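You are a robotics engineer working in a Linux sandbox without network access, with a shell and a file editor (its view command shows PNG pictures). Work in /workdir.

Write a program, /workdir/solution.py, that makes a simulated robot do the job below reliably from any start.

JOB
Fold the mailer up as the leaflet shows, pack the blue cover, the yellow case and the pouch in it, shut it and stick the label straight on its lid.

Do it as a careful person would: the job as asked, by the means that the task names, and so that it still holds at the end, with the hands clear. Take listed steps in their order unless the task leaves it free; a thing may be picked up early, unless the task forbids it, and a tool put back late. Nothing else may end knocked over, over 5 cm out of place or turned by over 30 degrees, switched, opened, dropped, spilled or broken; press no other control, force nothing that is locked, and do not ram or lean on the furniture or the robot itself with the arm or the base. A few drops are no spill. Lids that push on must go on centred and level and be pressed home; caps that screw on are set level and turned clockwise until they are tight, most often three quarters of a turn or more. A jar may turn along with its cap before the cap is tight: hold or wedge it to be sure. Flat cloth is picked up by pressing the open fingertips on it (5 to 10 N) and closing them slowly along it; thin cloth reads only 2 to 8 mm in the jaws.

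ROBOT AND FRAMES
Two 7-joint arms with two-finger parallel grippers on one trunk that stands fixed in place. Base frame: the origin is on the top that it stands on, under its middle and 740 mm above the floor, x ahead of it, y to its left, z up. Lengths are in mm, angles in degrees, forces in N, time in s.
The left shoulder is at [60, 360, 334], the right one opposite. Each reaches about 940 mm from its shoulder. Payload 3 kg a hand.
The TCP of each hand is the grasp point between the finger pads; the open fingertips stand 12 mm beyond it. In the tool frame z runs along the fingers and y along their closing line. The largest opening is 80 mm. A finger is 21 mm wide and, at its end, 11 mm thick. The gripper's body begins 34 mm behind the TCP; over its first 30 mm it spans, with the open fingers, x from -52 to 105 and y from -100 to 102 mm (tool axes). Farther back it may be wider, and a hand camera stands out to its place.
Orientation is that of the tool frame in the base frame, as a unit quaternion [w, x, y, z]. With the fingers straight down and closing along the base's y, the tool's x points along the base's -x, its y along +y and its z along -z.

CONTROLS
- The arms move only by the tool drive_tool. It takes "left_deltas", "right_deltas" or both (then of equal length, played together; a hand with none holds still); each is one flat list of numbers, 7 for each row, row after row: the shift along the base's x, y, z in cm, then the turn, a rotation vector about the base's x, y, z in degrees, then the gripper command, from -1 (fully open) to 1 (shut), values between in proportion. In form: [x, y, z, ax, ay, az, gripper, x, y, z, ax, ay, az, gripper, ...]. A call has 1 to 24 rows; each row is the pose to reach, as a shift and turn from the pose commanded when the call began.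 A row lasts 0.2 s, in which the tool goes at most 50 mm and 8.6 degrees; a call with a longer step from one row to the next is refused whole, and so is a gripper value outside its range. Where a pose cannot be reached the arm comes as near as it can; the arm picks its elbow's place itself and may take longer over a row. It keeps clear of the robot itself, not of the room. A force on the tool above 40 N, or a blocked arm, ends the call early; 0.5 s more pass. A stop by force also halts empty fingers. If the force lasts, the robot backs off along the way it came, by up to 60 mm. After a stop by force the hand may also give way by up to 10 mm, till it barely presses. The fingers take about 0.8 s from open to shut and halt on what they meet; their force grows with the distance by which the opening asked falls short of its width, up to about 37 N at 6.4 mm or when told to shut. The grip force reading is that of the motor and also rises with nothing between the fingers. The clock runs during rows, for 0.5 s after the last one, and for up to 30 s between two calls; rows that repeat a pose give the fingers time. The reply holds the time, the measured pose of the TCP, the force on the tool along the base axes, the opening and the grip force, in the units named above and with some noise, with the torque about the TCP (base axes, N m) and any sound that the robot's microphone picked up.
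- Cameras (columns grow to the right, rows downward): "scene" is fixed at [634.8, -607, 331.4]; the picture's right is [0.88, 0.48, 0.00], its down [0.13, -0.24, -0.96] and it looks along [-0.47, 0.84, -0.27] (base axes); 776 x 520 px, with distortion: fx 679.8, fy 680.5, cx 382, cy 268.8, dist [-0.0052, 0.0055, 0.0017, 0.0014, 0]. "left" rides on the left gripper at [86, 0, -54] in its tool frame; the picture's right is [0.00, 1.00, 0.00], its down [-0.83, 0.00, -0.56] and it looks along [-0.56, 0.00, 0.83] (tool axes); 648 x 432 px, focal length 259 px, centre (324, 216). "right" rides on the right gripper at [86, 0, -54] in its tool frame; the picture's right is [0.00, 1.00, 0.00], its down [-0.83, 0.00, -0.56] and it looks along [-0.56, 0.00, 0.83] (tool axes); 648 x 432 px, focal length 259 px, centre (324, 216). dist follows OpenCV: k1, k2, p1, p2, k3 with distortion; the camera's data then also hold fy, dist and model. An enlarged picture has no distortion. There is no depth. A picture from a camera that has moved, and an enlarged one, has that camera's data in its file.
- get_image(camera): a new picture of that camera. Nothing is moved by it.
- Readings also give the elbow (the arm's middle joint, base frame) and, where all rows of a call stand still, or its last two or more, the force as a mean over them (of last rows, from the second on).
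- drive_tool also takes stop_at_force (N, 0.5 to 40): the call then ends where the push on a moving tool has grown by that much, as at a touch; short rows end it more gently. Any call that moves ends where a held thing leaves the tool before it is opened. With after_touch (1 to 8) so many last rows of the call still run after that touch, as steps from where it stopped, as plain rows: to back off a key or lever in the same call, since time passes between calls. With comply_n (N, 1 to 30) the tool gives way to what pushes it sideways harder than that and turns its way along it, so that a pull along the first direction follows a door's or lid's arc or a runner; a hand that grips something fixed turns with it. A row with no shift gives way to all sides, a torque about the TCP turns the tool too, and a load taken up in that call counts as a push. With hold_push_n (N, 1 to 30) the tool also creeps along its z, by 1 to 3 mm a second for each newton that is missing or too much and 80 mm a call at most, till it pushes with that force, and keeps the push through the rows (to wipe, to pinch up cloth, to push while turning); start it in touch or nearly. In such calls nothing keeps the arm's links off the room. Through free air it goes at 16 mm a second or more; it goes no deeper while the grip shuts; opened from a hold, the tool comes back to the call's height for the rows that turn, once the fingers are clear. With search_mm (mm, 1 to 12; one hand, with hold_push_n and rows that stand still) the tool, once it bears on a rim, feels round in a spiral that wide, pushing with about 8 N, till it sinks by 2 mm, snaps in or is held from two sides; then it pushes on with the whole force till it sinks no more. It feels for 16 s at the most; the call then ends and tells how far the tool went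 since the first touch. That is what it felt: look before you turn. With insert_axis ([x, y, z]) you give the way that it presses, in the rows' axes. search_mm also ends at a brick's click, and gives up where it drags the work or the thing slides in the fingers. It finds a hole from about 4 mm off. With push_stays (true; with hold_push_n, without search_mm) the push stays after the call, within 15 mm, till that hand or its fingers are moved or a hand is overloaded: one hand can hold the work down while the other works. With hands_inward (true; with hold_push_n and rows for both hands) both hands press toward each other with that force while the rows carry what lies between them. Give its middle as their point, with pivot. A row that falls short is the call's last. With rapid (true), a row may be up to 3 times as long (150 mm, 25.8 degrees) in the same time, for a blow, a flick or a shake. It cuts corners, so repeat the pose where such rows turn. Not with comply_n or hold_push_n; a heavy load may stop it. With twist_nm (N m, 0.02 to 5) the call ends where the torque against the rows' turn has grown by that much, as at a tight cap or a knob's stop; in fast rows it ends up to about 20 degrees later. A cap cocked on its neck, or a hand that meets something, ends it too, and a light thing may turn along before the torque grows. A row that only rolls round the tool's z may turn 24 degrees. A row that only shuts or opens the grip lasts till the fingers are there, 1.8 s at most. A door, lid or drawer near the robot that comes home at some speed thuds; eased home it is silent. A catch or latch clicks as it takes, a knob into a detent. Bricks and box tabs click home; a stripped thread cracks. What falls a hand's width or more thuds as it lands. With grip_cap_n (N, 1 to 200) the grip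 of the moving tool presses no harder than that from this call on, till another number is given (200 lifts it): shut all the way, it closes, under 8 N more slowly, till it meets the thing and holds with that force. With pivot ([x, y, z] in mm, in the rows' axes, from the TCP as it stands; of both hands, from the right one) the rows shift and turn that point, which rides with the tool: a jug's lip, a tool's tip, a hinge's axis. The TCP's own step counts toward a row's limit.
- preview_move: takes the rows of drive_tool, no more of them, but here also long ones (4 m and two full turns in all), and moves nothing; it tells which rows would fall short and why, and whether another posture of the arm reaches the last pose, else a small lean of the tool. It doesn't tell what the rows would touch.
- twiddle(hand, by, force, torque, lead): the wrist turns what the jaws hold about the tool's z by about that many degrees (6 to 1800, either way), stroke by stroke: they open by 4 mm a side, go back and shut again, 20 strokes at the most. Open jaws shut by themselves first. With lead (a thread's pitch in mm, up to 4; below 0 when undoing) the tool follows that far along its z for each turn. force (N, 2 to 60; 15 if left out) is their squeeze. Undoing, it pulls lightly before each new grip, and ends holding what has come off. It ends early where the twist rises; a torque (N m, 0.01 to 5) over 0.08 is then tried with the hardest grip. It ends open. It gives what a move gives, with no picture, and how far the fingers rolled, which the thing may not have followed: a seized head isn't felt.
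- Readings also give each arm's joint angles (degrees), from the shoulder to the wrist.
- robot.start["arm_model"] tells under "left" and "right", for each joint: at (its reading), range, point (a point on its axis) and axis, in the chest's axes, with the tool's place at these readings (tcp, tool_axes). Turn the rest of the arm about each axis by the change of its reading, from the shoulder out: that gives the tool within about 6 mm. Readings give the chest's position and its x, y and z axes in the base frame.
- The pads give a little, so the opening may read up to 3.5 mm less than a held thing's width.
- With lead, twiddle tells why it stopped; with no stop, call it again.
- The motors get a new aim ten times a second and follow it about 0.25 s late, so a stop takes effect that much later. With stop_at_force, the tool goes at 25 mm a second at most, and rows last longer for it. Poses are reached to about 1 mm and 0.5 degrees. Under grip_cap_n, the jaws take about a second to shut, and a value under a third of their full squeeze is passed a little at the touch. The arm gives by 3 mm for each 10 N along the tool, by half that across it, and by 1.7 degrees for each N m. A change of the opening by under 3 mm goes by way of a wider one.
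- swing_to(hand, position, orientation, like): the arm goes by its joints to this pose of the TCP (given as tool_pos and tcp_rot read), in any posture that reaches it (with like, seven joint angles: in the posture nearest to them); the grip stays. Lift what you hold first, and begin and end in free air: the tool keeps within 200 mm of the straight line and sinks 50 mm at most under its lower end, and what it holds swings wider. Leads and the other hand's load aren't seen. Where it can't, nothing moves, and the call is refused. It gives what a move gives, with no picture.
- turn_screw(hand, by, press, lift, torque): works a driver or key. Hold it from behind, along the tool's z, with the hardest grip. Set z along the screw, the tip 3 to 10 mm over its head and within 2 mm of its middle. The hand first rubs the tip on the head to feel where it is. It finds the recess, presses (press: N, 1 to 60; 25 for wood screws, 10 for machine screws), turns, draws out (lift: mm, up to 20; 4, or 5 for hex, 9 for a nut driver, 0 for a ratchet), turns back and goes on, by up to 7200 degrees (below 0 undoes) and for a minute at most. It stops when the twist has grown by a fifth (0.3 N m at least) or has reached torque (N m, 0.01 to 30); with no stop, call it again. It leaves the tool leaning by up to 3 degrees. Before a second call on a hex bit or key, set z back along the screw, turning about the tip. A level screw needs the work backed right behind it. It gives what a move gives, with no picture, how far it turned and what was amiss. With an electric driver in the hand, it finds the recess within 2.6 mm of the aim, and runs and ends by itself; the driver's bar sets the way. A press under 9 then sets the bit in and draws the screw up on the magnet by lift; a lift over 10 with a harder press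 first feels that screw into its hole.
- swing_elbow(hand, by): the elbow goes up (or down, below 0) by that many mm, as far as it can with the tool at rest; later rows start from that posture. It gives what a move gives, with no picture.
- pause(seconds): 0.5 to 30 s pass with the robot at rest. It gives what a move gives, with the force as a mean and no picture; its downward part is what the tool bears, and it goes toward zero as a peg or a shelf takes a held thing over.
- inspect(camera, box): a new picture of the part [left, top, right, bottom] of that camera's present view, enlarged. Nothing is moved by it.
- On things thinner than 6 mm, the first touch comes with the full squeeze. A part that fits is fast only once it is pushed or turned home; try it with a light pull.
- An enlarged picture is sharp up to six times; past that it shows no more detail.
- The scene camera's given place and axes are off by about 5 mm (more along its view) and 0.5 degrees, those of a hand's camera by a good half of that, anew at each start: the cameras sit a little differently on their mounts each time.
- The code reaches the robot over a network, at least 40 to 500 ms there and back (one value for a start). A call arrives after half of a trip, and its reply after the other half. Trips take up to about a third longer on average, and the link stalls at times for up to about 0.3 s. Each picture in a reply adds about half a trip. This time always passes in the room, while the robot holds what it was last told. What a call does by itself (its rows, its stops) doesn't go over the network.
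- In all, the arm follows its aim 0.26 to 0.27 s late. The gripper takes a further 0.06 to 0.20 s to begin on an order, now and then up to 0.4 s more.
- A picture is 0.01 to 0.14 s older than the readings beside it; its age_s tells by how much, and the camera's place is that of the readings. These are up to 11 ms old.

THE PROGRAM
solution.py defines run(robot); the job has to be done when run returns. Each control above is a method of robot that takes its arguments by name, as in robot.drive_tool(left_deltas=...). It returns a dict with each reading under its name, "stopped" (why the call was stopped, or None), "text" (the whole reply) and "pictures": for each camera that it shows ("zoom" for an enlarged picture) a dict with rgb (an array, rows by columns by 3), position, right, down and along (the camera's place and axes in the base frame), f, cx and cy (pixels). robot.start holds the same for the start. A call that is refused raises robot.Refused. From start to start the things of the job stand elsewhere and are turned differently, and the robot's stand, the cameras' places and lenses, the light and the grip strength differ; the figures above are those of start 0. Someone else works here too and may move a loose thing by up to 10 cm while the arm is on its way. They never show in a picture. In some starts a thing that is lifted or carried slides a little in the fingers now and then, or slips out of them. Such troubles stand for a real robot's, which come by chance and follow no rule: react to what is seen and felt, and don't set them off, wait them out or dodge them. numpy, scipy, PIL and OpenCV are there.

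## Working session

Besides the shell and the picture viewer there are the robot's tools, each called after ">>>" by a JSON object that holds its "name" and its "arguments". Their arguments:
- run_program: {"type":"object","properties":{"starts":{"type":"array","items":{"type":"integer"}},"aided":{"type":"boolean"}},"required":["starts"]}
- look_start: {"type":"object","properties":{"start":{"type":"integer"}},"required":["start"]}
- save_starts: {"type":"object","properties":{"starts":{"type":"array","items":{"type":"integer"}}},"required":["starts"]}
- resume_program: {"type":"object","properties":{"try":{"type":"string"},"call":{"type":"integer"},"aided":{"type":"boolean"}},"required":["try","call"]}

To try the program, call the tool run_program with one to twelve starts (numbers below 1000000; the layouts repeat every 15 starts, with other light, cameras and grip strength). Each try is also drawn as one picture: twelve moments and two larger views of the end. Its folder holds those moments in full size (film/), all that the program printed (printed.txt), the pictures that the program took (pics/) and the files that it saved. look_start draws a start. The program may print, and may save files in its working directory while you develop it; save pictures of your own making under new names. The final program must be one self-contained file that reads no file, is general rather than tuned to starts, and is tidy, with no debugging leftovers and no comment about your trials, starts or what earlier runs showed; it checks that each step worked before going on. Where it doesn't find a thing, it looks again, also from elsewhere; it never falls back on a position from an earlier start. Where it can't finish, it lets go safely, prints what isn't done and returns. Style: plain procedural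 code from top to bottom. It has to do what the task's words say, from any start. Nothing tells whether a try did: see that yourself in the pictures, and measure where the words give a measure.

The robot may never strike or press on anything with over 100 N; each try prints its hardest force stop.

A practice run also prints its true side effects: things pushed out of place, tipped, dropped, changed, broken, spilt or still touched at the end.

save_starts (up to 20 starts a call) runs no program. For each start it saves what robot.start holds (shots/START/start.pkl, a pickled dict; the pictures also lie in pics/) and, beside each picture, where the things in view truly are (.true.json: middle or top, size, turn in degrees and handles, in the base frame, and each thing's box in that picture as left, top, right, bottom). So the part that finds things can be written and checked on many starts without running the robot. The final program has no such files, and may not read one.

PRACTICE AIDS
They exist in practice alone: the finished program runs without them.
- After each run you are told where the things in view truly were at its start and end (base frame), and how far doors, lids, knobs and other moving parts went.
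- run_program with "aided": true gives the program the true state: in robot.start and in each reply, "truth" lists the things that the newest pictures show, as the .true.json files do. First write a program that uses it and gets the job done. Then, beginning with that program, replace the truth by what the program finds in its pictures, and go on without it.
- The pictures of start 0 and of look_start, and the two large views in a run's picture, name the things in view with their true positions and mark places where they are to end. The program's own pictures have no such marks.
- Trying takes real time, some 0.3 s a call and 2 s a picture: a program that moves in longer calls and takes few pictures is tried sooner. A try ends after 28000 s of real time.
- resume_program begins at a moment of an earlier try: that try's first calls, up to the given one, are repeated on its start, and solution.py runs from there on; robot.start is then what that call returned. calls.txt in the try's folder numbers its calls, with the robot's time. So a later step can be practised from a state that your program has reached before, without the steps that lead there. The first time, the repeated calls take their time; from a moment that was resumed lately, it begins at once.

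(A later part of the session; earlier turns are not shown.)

```bash
cd /workdir; cat dev/wrap.py; cat b.sh; cat dev/kin.py; cat /tmp/k2.py 2>/dev/null; cat dev/x_roll.py; ls runs | tail -30
```

```text
import sys,os,re,pickle,time,traceback,copy,importlib.util,shutil
import numpy as np
A=np.array
spec=importlib.util.spec_from_file_location('m','/workdir/main.py'); m=importlib.util.module_from_spec(spec); spec.loader.exec_module(m)
NAMES={'front':'front wall','back':'back wall','lid':'lid','tuck':'tuck flap'}
for s in('left','right'):
    for a,b in(('front ear',)*2,('back ear',)*2,('wing','lid wing'),('wall','outer wall'),('rim','wall top'),('lining','inner wall')): NAMES[s+' '+a]=s+' '+b
SHORT={k:''.join(w[0] for w in k.split())+{'wing':'g'}.get(k.split()[-1],'') for k in NAMES}
T={}; S={'n':0,'step':'','seen':set(),'pics':[],'k':0}
LOG=None
KEEP=('aim','drift','mount','room','box','cast')
def log(*a): print(*a,file=LOG,flush=True)
def note(*a): log('#',*a)
def true_box():
    d={k:T['mailer '+v]['now'] for k,v in NAMES.items() if 'mailer '+v in S['seen']}
    if 'mailer' in S['seen']: t=T['mailer']; d.update(x=t['centre'][0],y=t['centre'][1],yaw=t['yaw'])
    return d
def brief():
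    d=true_box(); s=''
    if 'x' in d: s='M%d,%d,%d'%(d['x'],d['y'],d['yaw'])+(' tilt%d'%T['mailer']['tilt'] if T['mailer']['tilt'] else '')
    return s+''.join(' %s%d'%(SHORT[k],d[k]) for k in NAMES if k in d and abs(d[k])>2)
def caller():
    st=[f for f in traceback.extract_stack() if f.filename.endswith('main.py') and f.name not in('drive','move','shift','swing','wait','touch','photo','withdraw','pinch','bear_down','park','look','look_at_mailer','expect','reachable')]
    return '%s:%d'%(st[-1].name,st[-1].lineno) if st else ''
class Proxy:
    def __init__(s,r): s.r=r; s.start=r.start; s.Refused=r.Refused; s.absorb(r.start,True)
    def absorb(s,r,fresh):
        if fresh: S['seen']=set()
        for t in r.get('truth') or []: T[t['name']]=t; S['seen'].add(t['name'])
    def call(s,name,hands,**k):
        try: r=getattr(s.r,name)(**k)
        except s.Refused as e: note('REFUSED',name,caller(),str(e)[:200]); raise
        S['n']+=1; s.absorb(r,True)
        t='[%d t%.0f] %s%s'%(S['n'],r['time'],caller(),'' if name=='drive_tool' else ' '+name[:5])
        for h in('left','right'):
            f=r.get(h+'_mean force',r[h+'_wrist_force'])
            if h in hands: t+=' |%s %s F%s w%.1f'%(h[0].upper(),','.join('%.0f'%v for v in r[h+'_tool_pos']),','.join('%.0f'%v for v in f),r[h+'_width'])
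            elif np.linalg.norm(f)>4: t+=' |%s F%s'%(h[0],','.join('%.0f'%v for v in f))
        if name=='swing_to': t+=' q'+','.join('%.0f'%v for v in r[hands[0]+'_joint angles'])
        why=r['stopped'] or ''
        if why: t+=' touch' if 'as was asked' in why else ' (left tool)' if 'left the tool' in why else ' !STOP '+why[:170]
        if 'out of reach' in r['text']: t+=' !REACH q'+','.join('%.0f'%v for v in r[hands[0]+'_joint angles'])+' '+[l for l in r['text'].split('\n') if 'out of reach' in l][0][:120]
        if 'heard' in r: t+=' !heard '+str(r['heard'])
        log(t,' ',brief(),things() if S['step'][:4] in('pack','take','lay_','pres') else ''); return r
    def drive_tool(s,**k): return s.call('drive_tool',[h for h in('left','right') if h+'_deltas' in k],**k)
    def swing_to(s,**k): return s.call('swing_to',[k['hand']],**k)
    def pause(s,**k): return s.call('pause',[],**k)
    def preview_move(s,**k):
        r=s.r.preview_move(**k); S['n']+=1
        if 'fall short' in r['text']: log('[%d] preview'%S['n'],caller(),r['text'][:160].replace('\n',' '))
        return r
    def get_image(s,camera):
        r=s.r.get_image(camera=camera); S['n']+=1; s.absorb(r,True); n=S['n']
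        if S['scene']: s.absorb(s.r.get_image(camera='scene'),False); S['n']+=1
        meta=dict(n=n,hand=camera,step=S['step'],where=caller(),**{k:copy.deepcopy(getattr(m,k)) for k in KEEP},true=true_box(),
                  things={k:T[k] for k in S['seen'] if 'now' not in T[k]},reply={k:v for k,v in m.link['reply'].items() if k.startswith(('left_','right_'))},ask=None)
        pickle.dump(meta,open('look_%03d.pkl'%n,'wb')); S['look']=(n,meta)
        log('[%d] look %s %s'%(n,camera,caller()),' ',brief()); return r
    def inspect(s,**k):
        r=s.r.inspect(**k); S['n']+=1; return r
def cmp(found):
    d=true_box(); return ' '.join('%s%.1f(%s)'%(SHORT.get(k,k),v,'%+.1f'%m.wrapped(v-d[k]) if k in d else '?') for k,v in found.items())
def tru(n): return '%s y%.0f t%d'%(np.round(T[n]['centre'],1),T[n]['yaw'],T[n]['tilt']) if n in S['seen'] else '?'
def watch(name,f):
    def g(*a,**k):
        S['k']+=1; t=time.process_time()
        try: r=f(*a,**k)
        finally: S['k']-=1
        t=time.process_time()-t
        if S['k']: return r
        n,meta=S['look']; meta['ask']=(name,a[1:],k); meta['found']=r; pickle.dump(meta,open('look_%03d.pkl'%n,'wb'))
        head='  seen %.1fs %s'%(t,name[5:])
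        if r is None or r is False: note(' NOTSEEN [%d] %.1fs'%(n,t),name,a[1:2],tru(a[1]) if 'item' in name else '')
        elif name=='find_blank': note(head,cmp({k:m.box[k] for k in('x','y','yaw')}))
        elif name=='find_mailer':
            d=true_box(); bad='x' in d and (np.hypot(r['x']-d['x'],r['y']-d['y'])>3.5 or abs(m.wrapped(r['yaw']-d['yaw']))>1.5 or any(abs(r[k]-d[k])>8 for k in a[1] if k in d))
            jump=np.hypot(r['x']-m.box['x'],r['y']-m.box['y'])
            note(' OFF [%d]'%n+head if bad else ' JUMP %.0f [%d]'%(jump,n)+head if jump>15 else head,cmp(r))
        elif name=='find_item_in_hand':
            p,R=m.measured(a[0]['hand']); note(head,a[1],' '.join('%s%.1f'%(k,r[k]) for k in('x','y','z','yaw','tilt','match')),'true',np.round((A(T[a[1]]['centre'])-p)@R,1) if a[1] in S['seen'] else '?')
        elif name=='find_item': note(head,a[1],' '.join('%s%.1f'%(k,r[k]) for k in('x','y','z','yaw','tilt','match')),'true',tru(a[1]))
        else: note(head,np.round(r,1),'true',tru('order tray' if 'tray' in name else 'label') if 'edge' not in name else '')
        return r
    return g
def things():
    if 'x' not in m.box: return ''
    o,X,Y=m.box_axes(); d=true_box(); s=''
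    if 'x' in d: o=A([d['x'],d['y'],0]); X=m.heading(d['yaw']); Y=m.heading(d['yaw']+90)
    for n in[*m.ITEMS,'label']:
        if n in S['seen']:
            c=A(T[n]['centre'])-o
            if np.hypot(*c[:2])<130: s+=' %s(%.0f,%.0f,%.0f y%.0f t%d)'%(n[:3],c@X,c@Y,c[2],m.wrapped(T[n]['yaw']-d.get('yaw',m.box['yaw']),180),T[n]['tilt'])
    return s
def sname(step): return step[1].__name__+''.join(str(a).split()[0] for a in step[2:])
def go(robot,first=None,last=None,state=None,scene=True,extra=None):
    global LOG
    LOG=open('log.txt','a'); S['scene']=scene; S['n']=0; T.clear(); shutil.copy('/workdir/main.py','main_used.txt')
    for k in [k for k in dir(m) if k.startswith('find_') or k=='fit_label']: setattr(m,k,watch(k,getattr(m,k)))
    m.print=lambda *a:(note('PRINT',*a),print(*a))
    if 'left_tool_pos' not in robot.start: robot.start.update(robot.pause(seconds=0.5)); S['n']+=1
    p=Proxy(robot); m.begin(p); names=[sname(s) for s in m.STEPS]
    if first:
        d=pickle.load(open('/workdir/runs/%s/state_%s.pkl'%(state,first),'rb')); S['n']+=d['n']; T.update(d['T']); m.link.update(d['link'])
        for k in KEEP: getattr(m,k).clear(); getattr(m,k).update(d[k])
    if extra: extra(m)
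    for step in m.STEPS[names.index(first) if first else 0:names.index(last)+1 if last else None]:
        S['step']=name=sname(step)
        pickle.dump({'n':S['n'],'T':T,'link':{k:v for k,v in m.link.items() if k not in('robot','reply')},**{k:getattr(m,k) for k in KEEP}},open('state_%s.pkl'%name,'wb'))
        n=S['n']
        try: ok=m.attempt(*step)
        except Exception as e:
            note('CRASH',name,'from',n,repr(e)[:200]); log(traceback.format_exc()); robot.get_image(camera='scene'); return
        if not ok:
            note('FAILED',name,'from',n); robot.get_image(camera='scene'); m.let_go(); print('FAILED',name); return
        note('done',name,'from',n,'t%.0f'%m.link['reply']['time'],brief(),things())
    print('ALL DONE')
#!/bin/bash
# b.sh try : brief log (notes and anomalies)
for d in /workdir/runs/$1*; do echo "== $(basename $d)"; grep -E '^#|!' $d/log.txt | grep -Ev "${X:-^#   seen|heard click|^# done}" | cut -c1-${C:-220}; done
import numpy as np, pickle
from scipy.spatial.transform import Rotation as Rot
A=np.array
MODEL=pickle.load(open('/workdir/shots/0/start.pkl','rb'))['arm_model']
CH=A([0,0,334.])
def rod(a,t):
    K=A([[0,-a[2],a[1]],[a[2],0,-a[0]],[-a[1],a[0],0]]); return np.eye(3)+np.sin(t)*K+(1-np.cos(t))*K@K
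def fk(h,q):
    m=MODEL[h]; R=np.eye(3); t=np.zeros(3); P=[];W=[]
    for i in range(7):
        p=A(m['point'][i]); a=A(m['axis'][i]); a=a/np.linalg.norm(a)
        P.append(R@p+t+CH); W.append(R@a)
        Q=rod(a,np.radians(q[i]-m['at'][i])); t=t+R@(p-Q@p); R=R@Q
    return R@A(m['tcp'])+t+CH,R@A(m['tool_axes']).T,A(P),A(W)
def ik(h,p,R,q0,it=80,center=0.05):
    rg=A(MODEL[h]['range']); q=A(q0,float); mid=rg.mean(1); half=(rg[:,1]-rg[:,0])/2
    for k in range(it):
        t,Q,P,W=fk(h,q)
        e=np.r_[(p-t)/300,Rot.from_matrix(R@Q.T).as_rotvec()]
        J=np.vstack([np.cross(W,t-P).T/300,W.T])
        Ji=J.T@np.linalg.inv(J@J.T+1e-4*np.eye(6))
        u=(q-mid)/half
        d=Ji@e-(np.eye(7)-Ji@J)@(center*u**3*(k<it-10)*3)
        d*=min(1,0.3/max(1e-9,abs(d).max()))
        q=np.clip(q+np.degrees(d),rg[:,0],rg[:,1])
        if center==0 and np.linalg.norm(e)<1e-4: break
    t,Q,P,W=fk(h,q)
    err=np.linalg.norm(p-t)+np.degrees(Rot.from_matrix(R@Q.T).magnitude())*3
    return q,err,np.minimum(q-rg[:,0],rg[:,1]-q).min()
def solutions(h,p,R,n=12,seed=0):
    rg=A(MODEL[h]['range']); r=np.random.default_rng(seed); out=[]
    for k in range(n):
        q0=A([r.uniform(-60,100),r.uniform(-30,60),r.uniform(-40,40),r.uniform(80,160),r.uniform(-120,120),r.uniform(0,150),r.uniform(-190,100)])
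        q,e,m=ik(h,A(p,float),R,q0)
        if e<1 and not any(abs(q-o[0]).max()<25 for o in out): out.append((np.round(q),round(m)))
    return sorted(out,key=lambda o:-o[1])
def follow(h,q,poses,verbose=False):
    """IK continuation; returns joints, worst error, least margin"""
    q=A(q,float); we=0; wm=999; out=[]
    for p,R in poses:
        q,e,m=ik(h,A(p,float),R,q,it=25,center=0.02); we=max(we,e); wm=min(wm,m); out.append((q,e,m))
    return q,we,wm,out
class Fake:
    """kinematic stand-in for the robot: reports reach trouble only"""
    class Refused(Exception): pass
    def __init__(s,ql=None,qr=None,truth=None):
        s.q={'left':A(ql if ql is not None else [-34.8,-31,4.3,160.4,2.8,50.5,-33.]),'right':A(qr if qr is not None else [39.5,26.2,4.2,93.5,-2.1,60.4,44.4])}
        s.c={h:fk(h,s.q[h])[:2] for h in s.q}; s.w={'left':80,'right':80}; s.truth=truth or []; s.start=s.reply()
    def reply(s,**x):
        r={'time':0,'text':'','stopped':None,'truth':s.truth,**x}
        for h in s.q:
            p,R=s.c[h]; qq=Rot.from_matrix(R).as_quat()
            r.update({h+'_tool_pos':p.tolist(),h+'_tcp_rot':[qq[3],*qq[:3]],h+'_wrist_force':[0,0,0],h+'_moment':[0,0,0],h+'_width':s.w[h],h+'_gripper_force':0,h+'_joint angles':s.q[h].round().tolist()})
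        return r
    def drive_tool(s,**k):
        x={}
        for h in s.q:
            d=k.get(h+'_deltas')
            if not d: continue
            d=A(d).reshape(-1,7); p0,R0=s.c[h]
            P=[(p0+10*r[:3],Rot.from_rotvec(np.radians(r[3:6])).as_matrix()@R0) for r in d]
            s.q[h],e,m,_=follow(h,s.q[h],P); s.c[h]=P[-1]; s.w[h]=40*(1-d[-1,6])
            x['IK'+h[0]]='%s err%.0f margin%.0f q%s'%('BAD' if e>2 or m<3 else '',e,m,s.q[h].round().astype(int).tolist())
        return s.reply(**x)
    def swing_to(s,hand,position,orientation,like=None):
        o=orientation; R=Rot.from_quat([*o[1:],o[0]]).as_matrix()
        s.q[hand],e,m=ik(hand,A(position),R,like if like else s.q[hand]); s.c[hand]=(A(position),R)
        return s.reply(IK='%s err%.0f margin%.0f'%('BAD' if e>2 else '',e,m))
    def pause(s,**k): return s.reply()
    def get_image(s,camera): return s.reply(pictures={camera:{}})
    def inspect(s,**k): return s.reply(pictures={'zoom':None})
def families(h,poses,n=14):
    """start postures that can follow the whole list of poses"""
    dense=[]
    for (p,R),(p1,R1) in zip(poses,poses[1:]):
        rv=Rot.from_matrix(R1@R.T).as_rotvec(); k=int(max(np.linalg.norm(p1-p)/40,np.degrees(np.linalg.norm(rv))/10))+1
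        dense+=[(p+(p1-p)*i/k,Rot.from_rotvec(rv*i/k).as_matrix()@R) for i in range(1,k+1)]
    for q,m in solutions(h,poses[0][0],poses[0][1],n):
        q1,e,m1,_=follow(h,q,dense)
        if e<2: print('   ',q.astype(int).tolist(),'->',q1.round().astype(int).tolist(),'margin %.0f'%min(m,m1))
def wrist(h,q):
    t,R,P,W=fk(h,q)
    a=np.linalg.lstsq(np.c_[W[4],-W[5]],P[5]-P[4],rcond=None)[0]; return P[4]+a[0]*W[4],W[5],P[3],t,R
def lowest(h,q):
    """rough lowest points of the wrist links"""
    c,a6,el,t,R=wrist(h,q); f=t-210*R[:,2]
    return np.round(c),round(min(c[2]-60,(c-90*a6)[2]-50,f[2]-55))
import sys; sys.path.insert(0,'/workdir/dev')
import kin, looks as L, numpy as np
m=L.m; UP=m.UP; cos,sin=m.cos,m.sin
print(kin.MODEL['right']['range'])
def path(side,edge,p0):
    m.room['edge']=edge; m.box.update(dict(zip(('x','y','yaw'),m.near_edge(2,255,118) if side<0 else m.near_edge(45,140,55))))
    o,X,Y=m.box_axes(); out=side*X; crease=o+108*out+1.5*UP+(-5 if side<0 else -35)*Y
    across=lambda a: out*cos(a)+UP*sin(a)
    lead=lambda pl,p: m.tips(pl+34.2*across(p-90),m.tool(-across(p),side*Y))[:2]
    P=[lead(crease+200*out+250*UP,50),lead(crease+175*out+110*UP,40),lead(crease+150*out-24*UP,p0)]
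    for a in range(-10,105,10): P.append(lead(crease+np.interp(a,[0,40,60,80,104],[126,119,111,104,97])*across(a),np.interp(a,[30,90],[p0,44])))
    for h,p,op in((45,55,50),(40,72,50),(27,90,42)):
        P.append(m.tips(crease+2.5*out+h*UP-op/2*across(p-90),m.tool(-across(p),side*Y))[:2])
    return P
for side,h,q0 in((-1,'right',[-36,60,66,127,-36,32,-158]),(1,'left',[20,21,-29,131,39,64,-72])):
  for edge in(350,398):
    for p0 in(22,30):
        P=path(side,edge,p0); q,e,mm=kin.ik(h,*P[0],q0); q,we,wm,out=kin.follow(h,q,P)
        print(side,edge,p0,'err %.1f margin %.0f'%(we,wm))
        if edge==350 and p0==22:
            for (p,R),(q,e,mg) in list(zip(P,out))[::2]: t,Q,PP,W=kin.fk(h,q); print('   ',p.round(),q.round(),round(e,1),round(mg),'elbow',PP[3].round(),'wrist',PP[5].round())
import numpy as np, wrap, cv2
def exp(bias=-3,upto=86):
  def f(m):
    side=1; hand='left'; UP=m.UP; cos,sin=m.cos,m.sin
    m.look_at_mailer('left'); o, X, Y = m.box_axes(); out = side * X
    crease = o + (108+bias) * out + 1.5 * UP + -35 * Y; lining=66
    across=lambda a: out*cos(a)+UP*sin(a)
    leading=lambda place,pitch: m.tips(place + 34.2 * across(pitch - 90), m.tool(-across(pitch), side * Y), 50)
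    def lift(angle):
        curl = np.interp(angle, [0, 10, 30, 60, 85], [0, 8, 20, 38, 54])
        pitch = np.interp(angle, [0, 40], [38, 44])
        end = (crease + 63.5 * across(angle) + 6.5 * across(angle + curl / 2) - 1.5 * across(angle + curl + 90)
               + np.interp(angle, [10, 60], [lining, 56]) * across(angle + curl))
        return leading(end - 19 * across(max(angle + curl, pitch + 19)), pitch)
    m.swing(hand, leading(crease + 150 * out + 110 * UP, 50), m.ROLL_POSTURE[side])
    m.move(hand, [leading(crease + 150 * out - 23 * UP, 38)], speed=20)
    m.photo(hand)
    for a in (0,5,10,15,20,30,40,50,60,70,85):
        if a>upto: break
        m.move(hand,[lift(a)],speed=10); wrap.note('angle',a,[wrap.T['mailer right '+k]['now'] for k in('outer wall','wall top','inner wall')])
        m.photo(hand)
    raise SystemExit
  return f
058_start11
059_start4
059_start7
060_start11
060_start4
061_start11
062_start0
062_start12
062_start14
062_start2
062_start5
062_start8
063_start0
063_start12
063_start2
063_start7
064_start1
064_start10
064_start11
064_start13
064_start14
064_start2
064_start3
064_start4
064_start5
064_start6
064_start8
064_start9
065_start9
066_start11
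```

```bash
cd /workdir; X='^#   seen|heard click|^# done|NOTSEEN.*(find_item|fit_label)|OFF.*rbe|OFF.*lbe' C=230 ./b.sh 064; nproc; free -g
```

```text
== 064_start1
[152 t366] roll_wall:892 |L 415,240,96 F0,-0,1 w49.5 !STOP stopped in row 24 (left hand): the force on the tool passed its limit at 44 N (the readings are from after the stop); the commanded pose is now the measured one   M300,136
# PRINT Could not roll the right wall in: stopped in row 24 (left hand): the force on the tool passed its limit at 44 N (the readings are from after the stop); the commanded pose is now the measured one.
== 064_start10
#  OFF [193]  seen 0.3s mailer x314.0(+4.0) y140.8(+0.8) yaw48.6(+0.6)
# PRINT Could not pack the pouch: the pouch is not between the fingers.
== 064_start11
== 064_start13
== 064_start14
[300 t701] pick:1025 |L 184,-208,24 F0,0,-0 w40.8 !REACH q44,42,32,116,-41,33,-77 left hand out of reach, approached as far as the arm can: row 1 (row 1: the arm would meet the robot's body; short by 15   M301,119,-5 f83 lfe89 lbe
# PRINT Could not pack the pouch: the left hand cannot reach its place.
[301 t702] back_off:1253 |L 184,-208,28 F0,-0,-0 w40.8 !REACH q44,42,32,116,-40,33,-77 left hand out of reach, approached as far as the arm can: row 1 (row 1: the arm would meet the robot's body; short by 10   M301,119,-5 f83 lfe8
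# PRINT The left hand could not back off: the left hand cannot reach its place.
[308 t711] put_in:1042 |L 299,90,28 F-1,1,7 w40.8 !STOP stopped in row 2 (left hand): the force on the tool passed its limit at 43 N (the readings are from after the stop); the commanded pose is now the measured one   M304,198,-3 
# PRINT Could not pack the pouch: stopped in row 2 (left hand): the force on the tool passed its limit at 43 N (the readings are from after the stop); the commanded pose is now the measured one.
#  OFF [311]  seen 2.5s mailer x299.0(-5.0) y160.5(-37.5) yaw-0.7(+2.3)
# PRINT Could not pack the pouch: the pouch caught on the box.
#  NOTSEEN [320] 4.3s find_mailer ((),) 
#  JUMP 38 [323]  seen 3.4s mailer x305.1(+1.1) y197.8(-0.2) yaw-2.6(+0.4)
[342 t778] crease_tuck:1079 |R 308,330,279 F-1,0,-0 w50.3 !REACH q50,51,39,56,-31,90,85 right hand out of reach, approached as far as the arm can: row 6 (row 6: the arm would meet the other arm; short by 18.0   M304,198,-3 b84 l-1
# PRINT Could not fold the tuck flap: the right hand cannot reach its place.
[343 t781] back_off:1255 |R 309,335,309 F0,-0,-1 w75.0 !REACH q54,53,38,47,-31,96,83 right hand out of reach, approached as far as the arm can: row 5 (row 5: the arm would meet the other arm; short by 29.0   M304,198,-3 b84 l-15 l
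# PRINT The right hand could not back off: the right hand cannot reach its place.
[344 t782] crease_tuck:1070 |L 450,560,262 F-0,-0,2 w47.7 !REACH q29,-24,-56,144,-24,53,-69 left hand out of reach, approached as far as the arm can: row 1 (row 1: the arm would meet the other arm; short by 28.0    M304,198,-3 b84
# PRINT Could not fold the tuck flap: the left hand cannot reach its place.
[352 t800] crease_tuck:1079 |R 308,325,240 F1,1,-1 w50.2 !REACH q46,51,42,64,-33,84,87 right hand out of reach, approached as far as the arm can: row 6 (row 6: the arm would meet the other arm; short by 14.0   M304,198,-3 b84 l-15
# PRINT Could not fold the tuck flap: the right hand cannot reach its place.
[353 t803] back_off:1255 |R 310,334,309 F-1,1,-0 w75.0 !REACH q52,52,40,49,-32,95,84 right hand out of reach, approached as far as the arm can: row 6 (row 6: the arm would meet the other arm; short by 10.0   M304,198,-3 b84 l-15 l
# PRINT The right hand could not back off: the right hand cannot reach its place.
[354 t804] crease_tuck:1070 |L 450,560,276 F-1,0,-1 w72.7 !REACH q30,-26,-56,142,-26,56,-68 left hand out of reach, approached as far as the arm can: row 1 (row 1: the arm would meet the other arm; short by 14.0    M304,198,-3 b84
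# PRINT Could not fold the tuck flap: the left hand cannot reach its place.
# FAILED crease_tuck from 335
[357 t813] back_off:1255 |R 310,338,347 F0,-0,0 w80.1 !REACH q62,60,35,24,-32,107,79 right hand out of reach, approached as far as the arm can: row 5 (row 5: the arm is stretched; short by 21.0 mm and 0.0    M304,198,-3 b84 l-15 l
# PRINT The right hand could not back off: the right hand cannot reach its place.
# REFUSED swing_to let_go:1269 it found no way there; nothing moved
== 064_start2
[101 t212] roll_wall:889 swing |R 380,66,52 F0,-0,1 w39.9 q19,42,19,115,53,63,1 !STOP stopped (right hand): the force on the tool passed its limit at 40 N (the readings are from after the stop); the commanded pose is now the measu
# PRINT Could not roll the left wall in: stopped (right hand): the force on the tool passed its limit at 40 N (the readings are from after the stop); the commanded pose is now the measured one.
[157 t353] roll_wall:895 |L 448,197,80 F2,2,6 w50.3 !STOP stopped in row 6 (left hand): the force on the tool passed its limit at 40 N (the readings are from after the stop); the commanded pose is now the measured one   M353,138,5
# PRINT Could not roll the right wall in: stopped in row 6 (left hand): the force on the tool passed its limit at 40 N (the readings are from after the stop); the commanded pose is now the measured one.
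#  OFF [350]  seen 0.8s mailer x353.1(-0.9) y115.2(+2.2) yaw-5.3(-0.3) l87.0(-8.3)
== 064_start3
# PRINT Could not roll the left wall in: the tabs did not click home.
[156 t367] latch_wall:915 |R 323,154,65 F-1,-1,2 w52.9 !STOP stopped in row 7 (left hand): the force on the tool passed its limit at 45 N (the readings are from after the stop); the commanded pose is now the measured one   M310,23
# PRINT Could not roll the left wall in: stopped in row 7 (left hand): the force on the tool passed its limit at 45 N (the readings are from after the stop); the commanded pose is now the measured one.
[157 t369] back_off:1255 |R 325,154,113 F-2,-2,2 w58.0 !STOP stopped in row 7 (left hand): the force on the tool passed its limit at 45 N (the readings are from after the stop); the commanded pose is now the measured one !REACH q1
# PRINT The right hand could not back off: stopped in row 7 (left hand): the force on the tool passed its limit at 45 N (the readings are from after the stop); the commanded pose is now the measured one.
# PRINT Could not roll the left wall in: stopped (right hand): the held thing left the tool; the commanded pose is now the measured one.
# PRINT Could not roll the left wall in: the tabs did not click home.
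# FAILED fold_wall-1 from 100
== 064_start4
# REFUSED swing_to pinch_corner:739 it found no way there; nothing moved
[115 t254] roll_wall:895 |R 441,187,64 F0,-0,2 w59.8 !STOP stopped in row 11 (right hand): the force on the tool passed its limit at 43 N (the readings are from after the stop); the commanded pose is now the measured one   M394,25
# PRINT Could not roll the left wall in: stopped in row 11 (right hand): the force on the tool passed its limit at 43 N (the readings are from after the stop); the commanded pose is now the measured one.
[116 t256] back_off:1255 |R 444,183,132 F0,-0,0 w67.3 !REACH q15,45,46,100,-36,50,-132 right hand out of reach, approached as far as the arm can: row 6 (row 6: the arm would meet the other arm; short by 29.0   M394,258,117 f88 lfe
# PRINT The right hand could not back off: the right hand cannot reach its place.
[117 t258] slide:626 |L 411,357,49 F-0,0,1 w2.5 !REACH q42,15,-36,156,87,24,-139 left hand out of reach, approached as far as the arm can: row 2 (row 2: the arm would meet the other arm; short by 5.0 m   M394,258,117 f88 lfe86 lbe
# REFUSED drive_tool latch_wall:915 row 1 steps farther than a row can; nothing moved
# PRINT Could not roll the left wall in: row 1 steps farther than a row can; nothing moved.
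[147 t361] back_off:1255 |R 370,146,147 F-0,-0,0 w55.7 !REACH q15,31,45,117,-31,45,-106 right hand out of reach, approached as far as the arm can: row 5 (row 5: the arm would meet the other arm; short by 28.0   M356,242,95 tilt1 f
# PRINT The right hand could not back off: the right hand cannot reach its place.
[157 t383] roll_wall:895 |l F1,3,3 |R 453,187,77 F0,1,9 w50.6 !STOP stopped in row 10 (right hand): the force on the tool passed its limit at 46 N (the readings are from after the stop); the commanded pose is now the measured one 
# PRINT Could not roll the left wall in: stopped in row 10 (right hand): the force on the tool passed its limit at 46 N (the readings are from after the stop); the commanded pose is now the measured one.
[158 t386] back_off:1255 |R 453,183,110 F-0,1,0 w67.2 !REACH q17,46,42,100,-35,46,-134 right hand out of reach, approached as far as the arm can: row 5 (row 5: the arm would meet the other arm; short by 22.0   M398,252,118 tilt7 f
# PRINT The right hand could not back off: the right hand cannot reach its place.
[165 t402] roll_wall:895 |l F1,2,3 |R 450,182,74 F2,1,8 w42.0 !STOP stopped in row 10 (right hand): the force on the tool passed its limit at 44 N (the readings are from after the stop); the commanded pose is now the measured one 
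# PRINT Could not roll the left wall in: stopped in row 10 (right hand): the force on the tool passed its limit at 44 N (the readings are from after the stop); the commanded pose is now the measured one.
[166 t405] back_off:1255 |R 450,178,112 F0,0,0 w67.7 !REACH q14,47,45,100,-39,48,-132 right hand out of reach, approached as far as the arm can: row 5 (row 5: the arm would meet the other arm; short by 19.0   M397,253,118 tilt9 f9
# PRINT The right hand could not back off: the right hand cannot reach its place.
# FAILED fold_wall-1 from 109
== 064_start5
[101 t235] roll_wall:889 swing |R 305,2,53 F1,0,1 w39.9 q9,36,29,128,36,61,-35 !STOP stopped (right hand): the force on the tool passed its limit at 40 N (the readings are from after the stop); the commanded pose is now the measur
# PRINT Could not roll the left wall in: stopped (right hand): the force on the tool passed its limit at 40 N (the readings are from after the stop); the commanded pose is now the measured one.
== 064_start6
#  OFF [28]  seen 0.2s mailer x275.4(-0.6) y257.1(+5.1) yaw86.4(+0.4)
[100 t221] roll_wall:889 swing |R 317,6,52 F-0,-0,1 w40.2 q15,36,22,126,44,64,-26 !STOP stopped (right hand): the force on the tool passed its limit at 40 N (the readings are from after the stop); the commanded pose is now the mea
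# PRINT Could not roll the left wall in: stopped (right hand): the force on the tool passed its limit at 40 N (the readings are from after the stop); the commanded pose is now the measured one.
[102 t226] roll_wall:889 swing |R 268,-37,64 F-1,0,0 w65.1 q-3,41,44,128,4,68,-76 !STOP stopped (right hand): the force on the tool passed its limit at 40 N (the readings are from after the stop); the commanded pose is now the mea
# PRINT Could not roll the left wall in: stopped (right hand): the force on the tool passed its limit at 40 N (the readings are from after the stop); the commanded pose is now the measured one.
== 064_start8
# PRINT Could not fold the right ears in: an ear has sprung back.
== 064_start9
[100 t205] roll_wall:889 swing |R 304,-6,52 F0,0,-0 w40.5 q8,36,29,128,35,61,-37 !STOP stopped (right hand): the force on the tool passed its limit at 40 N (the readings are from after the stop); the commanded pose is now the meas
# PRINT Could not roll the left wall in: stopped (right hand): the force on the tool passed its limit at 40 N (the readings are from after the stop); the commanded pose is now the measured one.
[151 t332] roll_wall:892 |L 413,230,94 F-0,1,0 w49.7 !STOP stopped in row 24 (left hand): the force on the tool passed its limit at 42 N (the readings are from after the stop); the commanded pose is now the measured one   M298,131
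# PRINT Could not roll the right wall in: stopped in row 24 (left hand): the force on the tool passed its limit at 42 N (the readings are from after the stop); the commanded pose is now the measured one.
[382 t721] press_label:1197 |L 305,151,78 F1,0,1 w0.1 !STOP stopped in row 6 (left hand): the force on the tool passed its limit at 40 N (the readings are from after the stop); the commanded pose is now the measured one   M302,111
# PRINT Could not press the label down: stopped in row 6 (left hand): the force on the tool passed its limit at 40 N (the readings are from after the stop); the commanded pose is now the measured one.
#  JUMP 20 [385]  seen 4.2s mailer x304.0(+1.0) y129.2(-1.8) yaw-3.5(+0.5)
2
               total        used        free      shared  buff/cache   available
Mem:               3           0           3           0           0           3
Swap:              0           0           0
```

```bash
cd /workdir; grep -n -A26 'done lay_label' runs/064_start9/log.txt | cut -c1-230; echo; grep -n -B22 -A6 'not between' runs/064_start10/log.txt | cut -c1-250
```

```text
385:# done lay_label from 361 t711 M301,111,-4 f83 b91 l91 t88 lfe89 lwg89 lw89 lr81 ll98 rfe89 rwg91 rw89 rr84 rl94  lab(21,9,64 y0 t2)
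386-[373 t712] press_label:1190 |L 338,42,220 F-1,-1,0 w0.0   M301,111,-4 f83 b91 l91 t88 lfe89 lwg89 lw89 lr81 ll98 rfe89 rwg91 rw89 rr84 rl94  lab(21,9,64 y0 t2)
387-[374] look left press_label:1191   M301,111,-4 f83 b91 l91 t88 lfe89 lwg89 lw89 lr81 ll98 rfe89 rwg91 rw89 rr84 rl94
388-#   seen 0.4s mailer x301.4(+0.4) y109.7(-1.3) yaw-4.3(-0.3)
389-[376] look left press_label:1192   M301,111,-4 f83 b91 l91 t88 lfe89 lwg89 lw89 lr81 ll98 rfe89 rwg91 rw89 rr84 rl94
390-#   seen 0.5s label_on_lid [324.6 116.4 -93.6] true [323. 118.  64.] y-4 t2
391-[378 t715] press_label:1196 |L 324,114,85 F-0,0,0 w0.0   M301,111,-4 f83 b91 l91 t88 lfe89 lwg89 lw89 lr81 ll98 rfe89 rwg91 rw89 rr84 rl94  lab(21,9,64 y0 t2)
392-[379 t717] press_label:1197 |L 324,117,77 F0,-0,1 w0.0 touch   M301,110,-4 f83 b91 l91 t88 lfe89 lwg89 lw89 lr81 ll98 rfe89 rwg91 rw89 rr84 rl94  lab(22,9,64 y0 t2)
393-[380 t718] press_label:1198 |L 325,116,101 F-0,-1,0 w0.0   M301,110,-4 f83 b91 l91 t88 lfe89 lwg89 lw89 lr81 ll98 rfe89 rwg91 rw89 rr84 rl94  lab(22,9,64 y0 t2)
394-[381 t719] press_label:1196 |L 304,150,87 F0,-0,0 w0.0   M301,110,-4 f83 b91 l91 t88 lfe89 lwg89 lw89 lr81 ll98 rfe89 rwg91 rw89 rr84 rl94  lab(22,9,64 y0 t2)
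395-[382 t721] press_label:1197 |L 305,151,78 F1,0,1 w0.1 !STOP stopped in row 6 (left hand): the force on the tool passed its limit at 40 N (the readings are from after the stop); the commanded pose is now the measured one   M302
396-# PRINT Could not press the label down: stopped in row 6 (left hand): the force on the tool passed its limit at 40 N (the readings are from after the stop); the commanded pose is now the measured one.
397-[383 t724] back_off:1255 |L 302,152,200 F0,0,1 w40.0   M303,131,-4 f83 b91 l91 t88 lfe89 lwg89 lw89 lr81 ll98 rfe89 rwg91 rw89 rr84 rl94  lab(22,9,64 y0 t2)
398-[384 t725] press_label:1190 |L 336,37,220 F-0,-0,0 w0.0   M303,131,-4 f83 b91 l91 t88 lfe89 lwg89 lw89 lr81 ll98 rfe89 rwg91 rw89 rr84 rl94  lab(22,9,64 y0 t2)
399-[385] look left press_label:1191   M303,131,-4 f83 b91 l91 t88 lfe89 lwg89 lw89 lr81 ll98 rfe89 rwg91 rw89 rr84 rl94
400-#  JUMP 20 [385]  seen 4.2s mailer x304.0(+1.0) y129.2(-1.8) yaw-3.5(+0.5)
401-[387] look left press_label:1192   M303,131,-4 f83 b91 l91 t88 lfe89 lwg89 lw89 lr81 ll98 rfe89 rwg91 rw89 rr84 rl94
402-#   seen 0.5s label_on_lid [327.2 137.  -92.7] true [326. 138.  64.] y-4 t2
403-[389 t732] press_label:1196 |L 328,138,86 F0,-0,-1 w0.0   M303,131,-4 f83 b91 l91 t88 lfe89 lwg89 lw89 lr81 ll98 rfe89 rwg91 rw89 rr84 rl94  lab(22,9,64 y0 t2)
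404-[390 t734] press_label:1197 |L 329,135,77 F-1,-1,2 w0.0 touch   M303,131,-4 f83 b91 l91 t88 lfe89 lwg89 lw89 lr81 ll98 rfe89 rwg91 rw89 rr84 rl94  lab(22,9,64 y0 t2)
405-[391 t735] press_label:1198 |L 325,136,105 F-1,-0,0 w0.0   M303,131,-4 f83 b91 l91 t88 lfe89 lwg89 lw89 lr81 ll98 rfe89 rwg91 rw89 rr84 rl94  lab(22,9,64 y0 t2)
406-[392 t737] press_label:1196 |L 307,170,83 F0,-1,0 w0.0   M303,131,-4 f83 b91 l91 t88 lfe89 lwg89 lw89 lr81 ll98 rfe89 rwg91 rw89 rr84 rl94  lab(22,9,64 y0 t2)
407-[393 t738] press_label:1197 |L 309,170,78 F0,-0,4 w0.0 touch   M304,130,-4 f83 b91 l91 t88 lfe89 lwg89 lw89 lr81 ll98 rfe89 rwg91 rw89 rr84 rl94  lab(22,9,64 y0 t2)
408-[394 t740] press_label:1198 |L 310,172,101 F1,0,-0 w0.0   M303,130,-3 f83 b91 l91 t88 lfe89 lwg89 lw89 lr81 ll98 rfe89 rwg91 rw89 rr84 rl94  lab(23,9,64 y0 t2)
409-[395 t741] press_label:1196 |L 351,168,85 F-1,0,-1 w0.0   M303,130,-3 f83 b91 l91 t88 lfe89 lwg89 lw89 lr81 ll98 rfe89 rwg91 rw89 rr84 rl94  lab(23,9,64 y0 t2)
410-[396 t743] press_label:1197 |L 350,167,78 F0,-0,2 w0.0 touch   M303,130,-3 f83 b91 l91 t88 lfe89 lwg89 lw89 lr81 ll98 rfe89 rwg91 rw89 rr84 rl94  lab(23,8,64 y-1 t2)
411-[397 t744] press_label:1198 |L 349,168,103 F-1,0,0 w0.0   M303,130,-3 f83 b91 l91 t88 lfe89 lwg89 lw89 lr81 ll98 rfe89 rwg91 rw89 rr84 rl94  lab(23,8,64 y-1 t2)

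284-[277 t596] put_in:1043 |L 312,114,48 F-0,-0,-0 w48.9   M304,124,-4 f83 b85 l-16 lr77 ll101 rfe89 rbe89 rw89 rr84 rl94  blu(-1,-4,11 y0 t0) yel(0,-6,39 y0 t15)
285-[278 t599] put_in:1045 |L 309,91,134 F0,0,-0 w55.8   M304,123,-4 f83 b85 l-16 lwg92 lr77 rfe89 rwg87 rw89 rr84 rl94  blu(-1,-4,11 y0 t0) yel(0,-4,27 y0 t0)
286-[279 t600] pack:1051 |L 340,50,220 F-0,0,0 w55.8   M304,123,-4 f83 l-16 lwg92 rfe89 rbe89 rwg87 rw89 rr84 rl94  blu(-1,-4,11 y0 t0) yel(0,-4,27 y0 t0)
287-[280] look left pack:1052   M304,123,-4 f83 l-16 lwg92 rfe89 rbe89 rwg87 rw89 rr84 rl94
288-#   seen 0.9s mailer x305.5(+1.5) y122.8(-0.2) yaw-4.0(+0.0) l-16.6(-0.3)
289-[282] look left is_packed:973   M304,123,-4 f83 l-16 lwg92 rfe89 rbe89 rwg87 rw89 rr84 rl94
290-#   seen 1.6s item yellow case x304.8 y119.5 z26.9 yaw-4.3 tilt-0.0 match0.9 true [304. 119.  27.] y176 t0
291-# done packyellow from 251 t600 M304,123,-4 f83 l-16 lwg92 rfe89 rbe89 rwg87 rw89 rr84 rl94  blu(-1,-4,11 y0 t0) yel(0,-4,27 y0 t0)
292-[284 t605] pack:1051 |L 340,50,219 F-0,0,-1 w55.8   M304,123,-4 f83 l-16 lwg92 rfe89 rbe89 rwg87 rw89 rr84 rl94  blu(-1,-4,11 y0 t0) yel(0,-4,27 y0 t0)
293-[285] look left pack:1052   M304,123,-4 f83 l-16 lwg92 rfe89 rbe89 rwg87 rw89 rr84 rl94
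294-#   seen 0.8s mailer x305.6(+1.6) y122.5(-0.5) yaw-4.0(-0.0) l-16.4(-0.1)
295-[287] look left is_packed:973   M304,123,-4 f83 l-16 lwg92 rfe89 rbe89 rwg87 rw89 rr84 rl94
296-#  NOTSEEN [287] 1.0s find_item ('pouch',) [ 115. -149.   14.] y-88 t0
297-[289 t610] seek:984 |L 215,-105,220 F-1,1,-1 w69.8   M304,123,-4 f83 lfe89 lbe89 lwg92 lw89 lr77 ll101 rfe89  blu(-1,-4,11 y0 t0) yel(0,-4,27 y0 t0)
298-[290] look left seek:985   M304,123,-4 f83 l-16 lbe89 lwg92 lw89 lr77 ll101 rfe89 rr84
299-#   seen 1.1s item pouch x116.0 y-148.3 z14.2 yaw-87.3 tilt-0.0 match1.0 true [ 115. -149.   14.] y-88 t0
300-[293 t615] pick:1014 |L 117,-139,109 F0,0,-0 w69.8   M304,123,-4 f83 b85 lbe89 lwg92 lw89 lr77 ll101 rfe89 rr84  yel(0,-4,27 y0 t0)
301-[294] look left pick:1015   M304,123,-4 f83 b85 lbe89 lwg92 lw89 lr77 ll101 rfe89 rr84
302-#   seen 1.4s item pouch x115.9 y-147.9 z14.5 yaw-87.5 tilt-0.1 match0.9 true [ 115. -149.   14.] y-88 t0
303-[297 t618] pick:1021 |L 116,-140,54 F0,-0,-1 w69.8   M304,123,-4 f83 b85 lbe89 lwg92 lw89 lr77 ll101 rfe89  yel(0,-4,27 y0 t0)
304-[298 t620] pick:1022 |L 115,-140,24 F1,0,0 w69.8   M304,123,-4 f83 lbe89 lwg92 lw89 lr77 ll101 rfe89  yel(0,-4,27 y0 t0)
305-[299 t622] pick:1023 |L 115,-140,24 F0,0,0 w0.1   M304,123,-4 f83 lbe89 lwg92 lw89 lr77 ll101 rfe89  yel(0,-4,27 y0 t0)
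306:# PRINT Could not pack the pouch: the pouch is not between the fingers.
307-[300 t625] back_off:1255 |L 116,-140,200 F1,-0,0 w40.2   M304,123,-4 f83 l-16 lbe89 lwg92 lw89 lr77 ll101 rfe89 rr84  yel(0,-4,27 y0 t0)
308-[301 t629] pack:1051 |L 341,50,220 F-0,0,-0 w40.2   M304,123,-4 f83 l-16 lwg92 lr77 rfe89 rbe89 rwg87 rw89 rr84 rl94  yel(0,-4,27 y0 t0)
309-[302] look left pack:1052   M304,123,-4 f83 l-16 lwg92 rfe89 rbe89 rwg87 rw89 rr84 rl94
310-#   seen 0.9s mailer x305.5(+1.5) y123.3(+0.3) yaw-4.0(-0.0) l-14.7(+1.6)
311-[304] look left is_packed:973   M304,123,-4 f83 l-16 lwg92 rfe89 rbe89 rwg87 rw89 rr84 rl94
312-#  NOTSEEN [304] 0.9s find_item ('pouch',) [ 211. -137.   14.] y-91 t0
```

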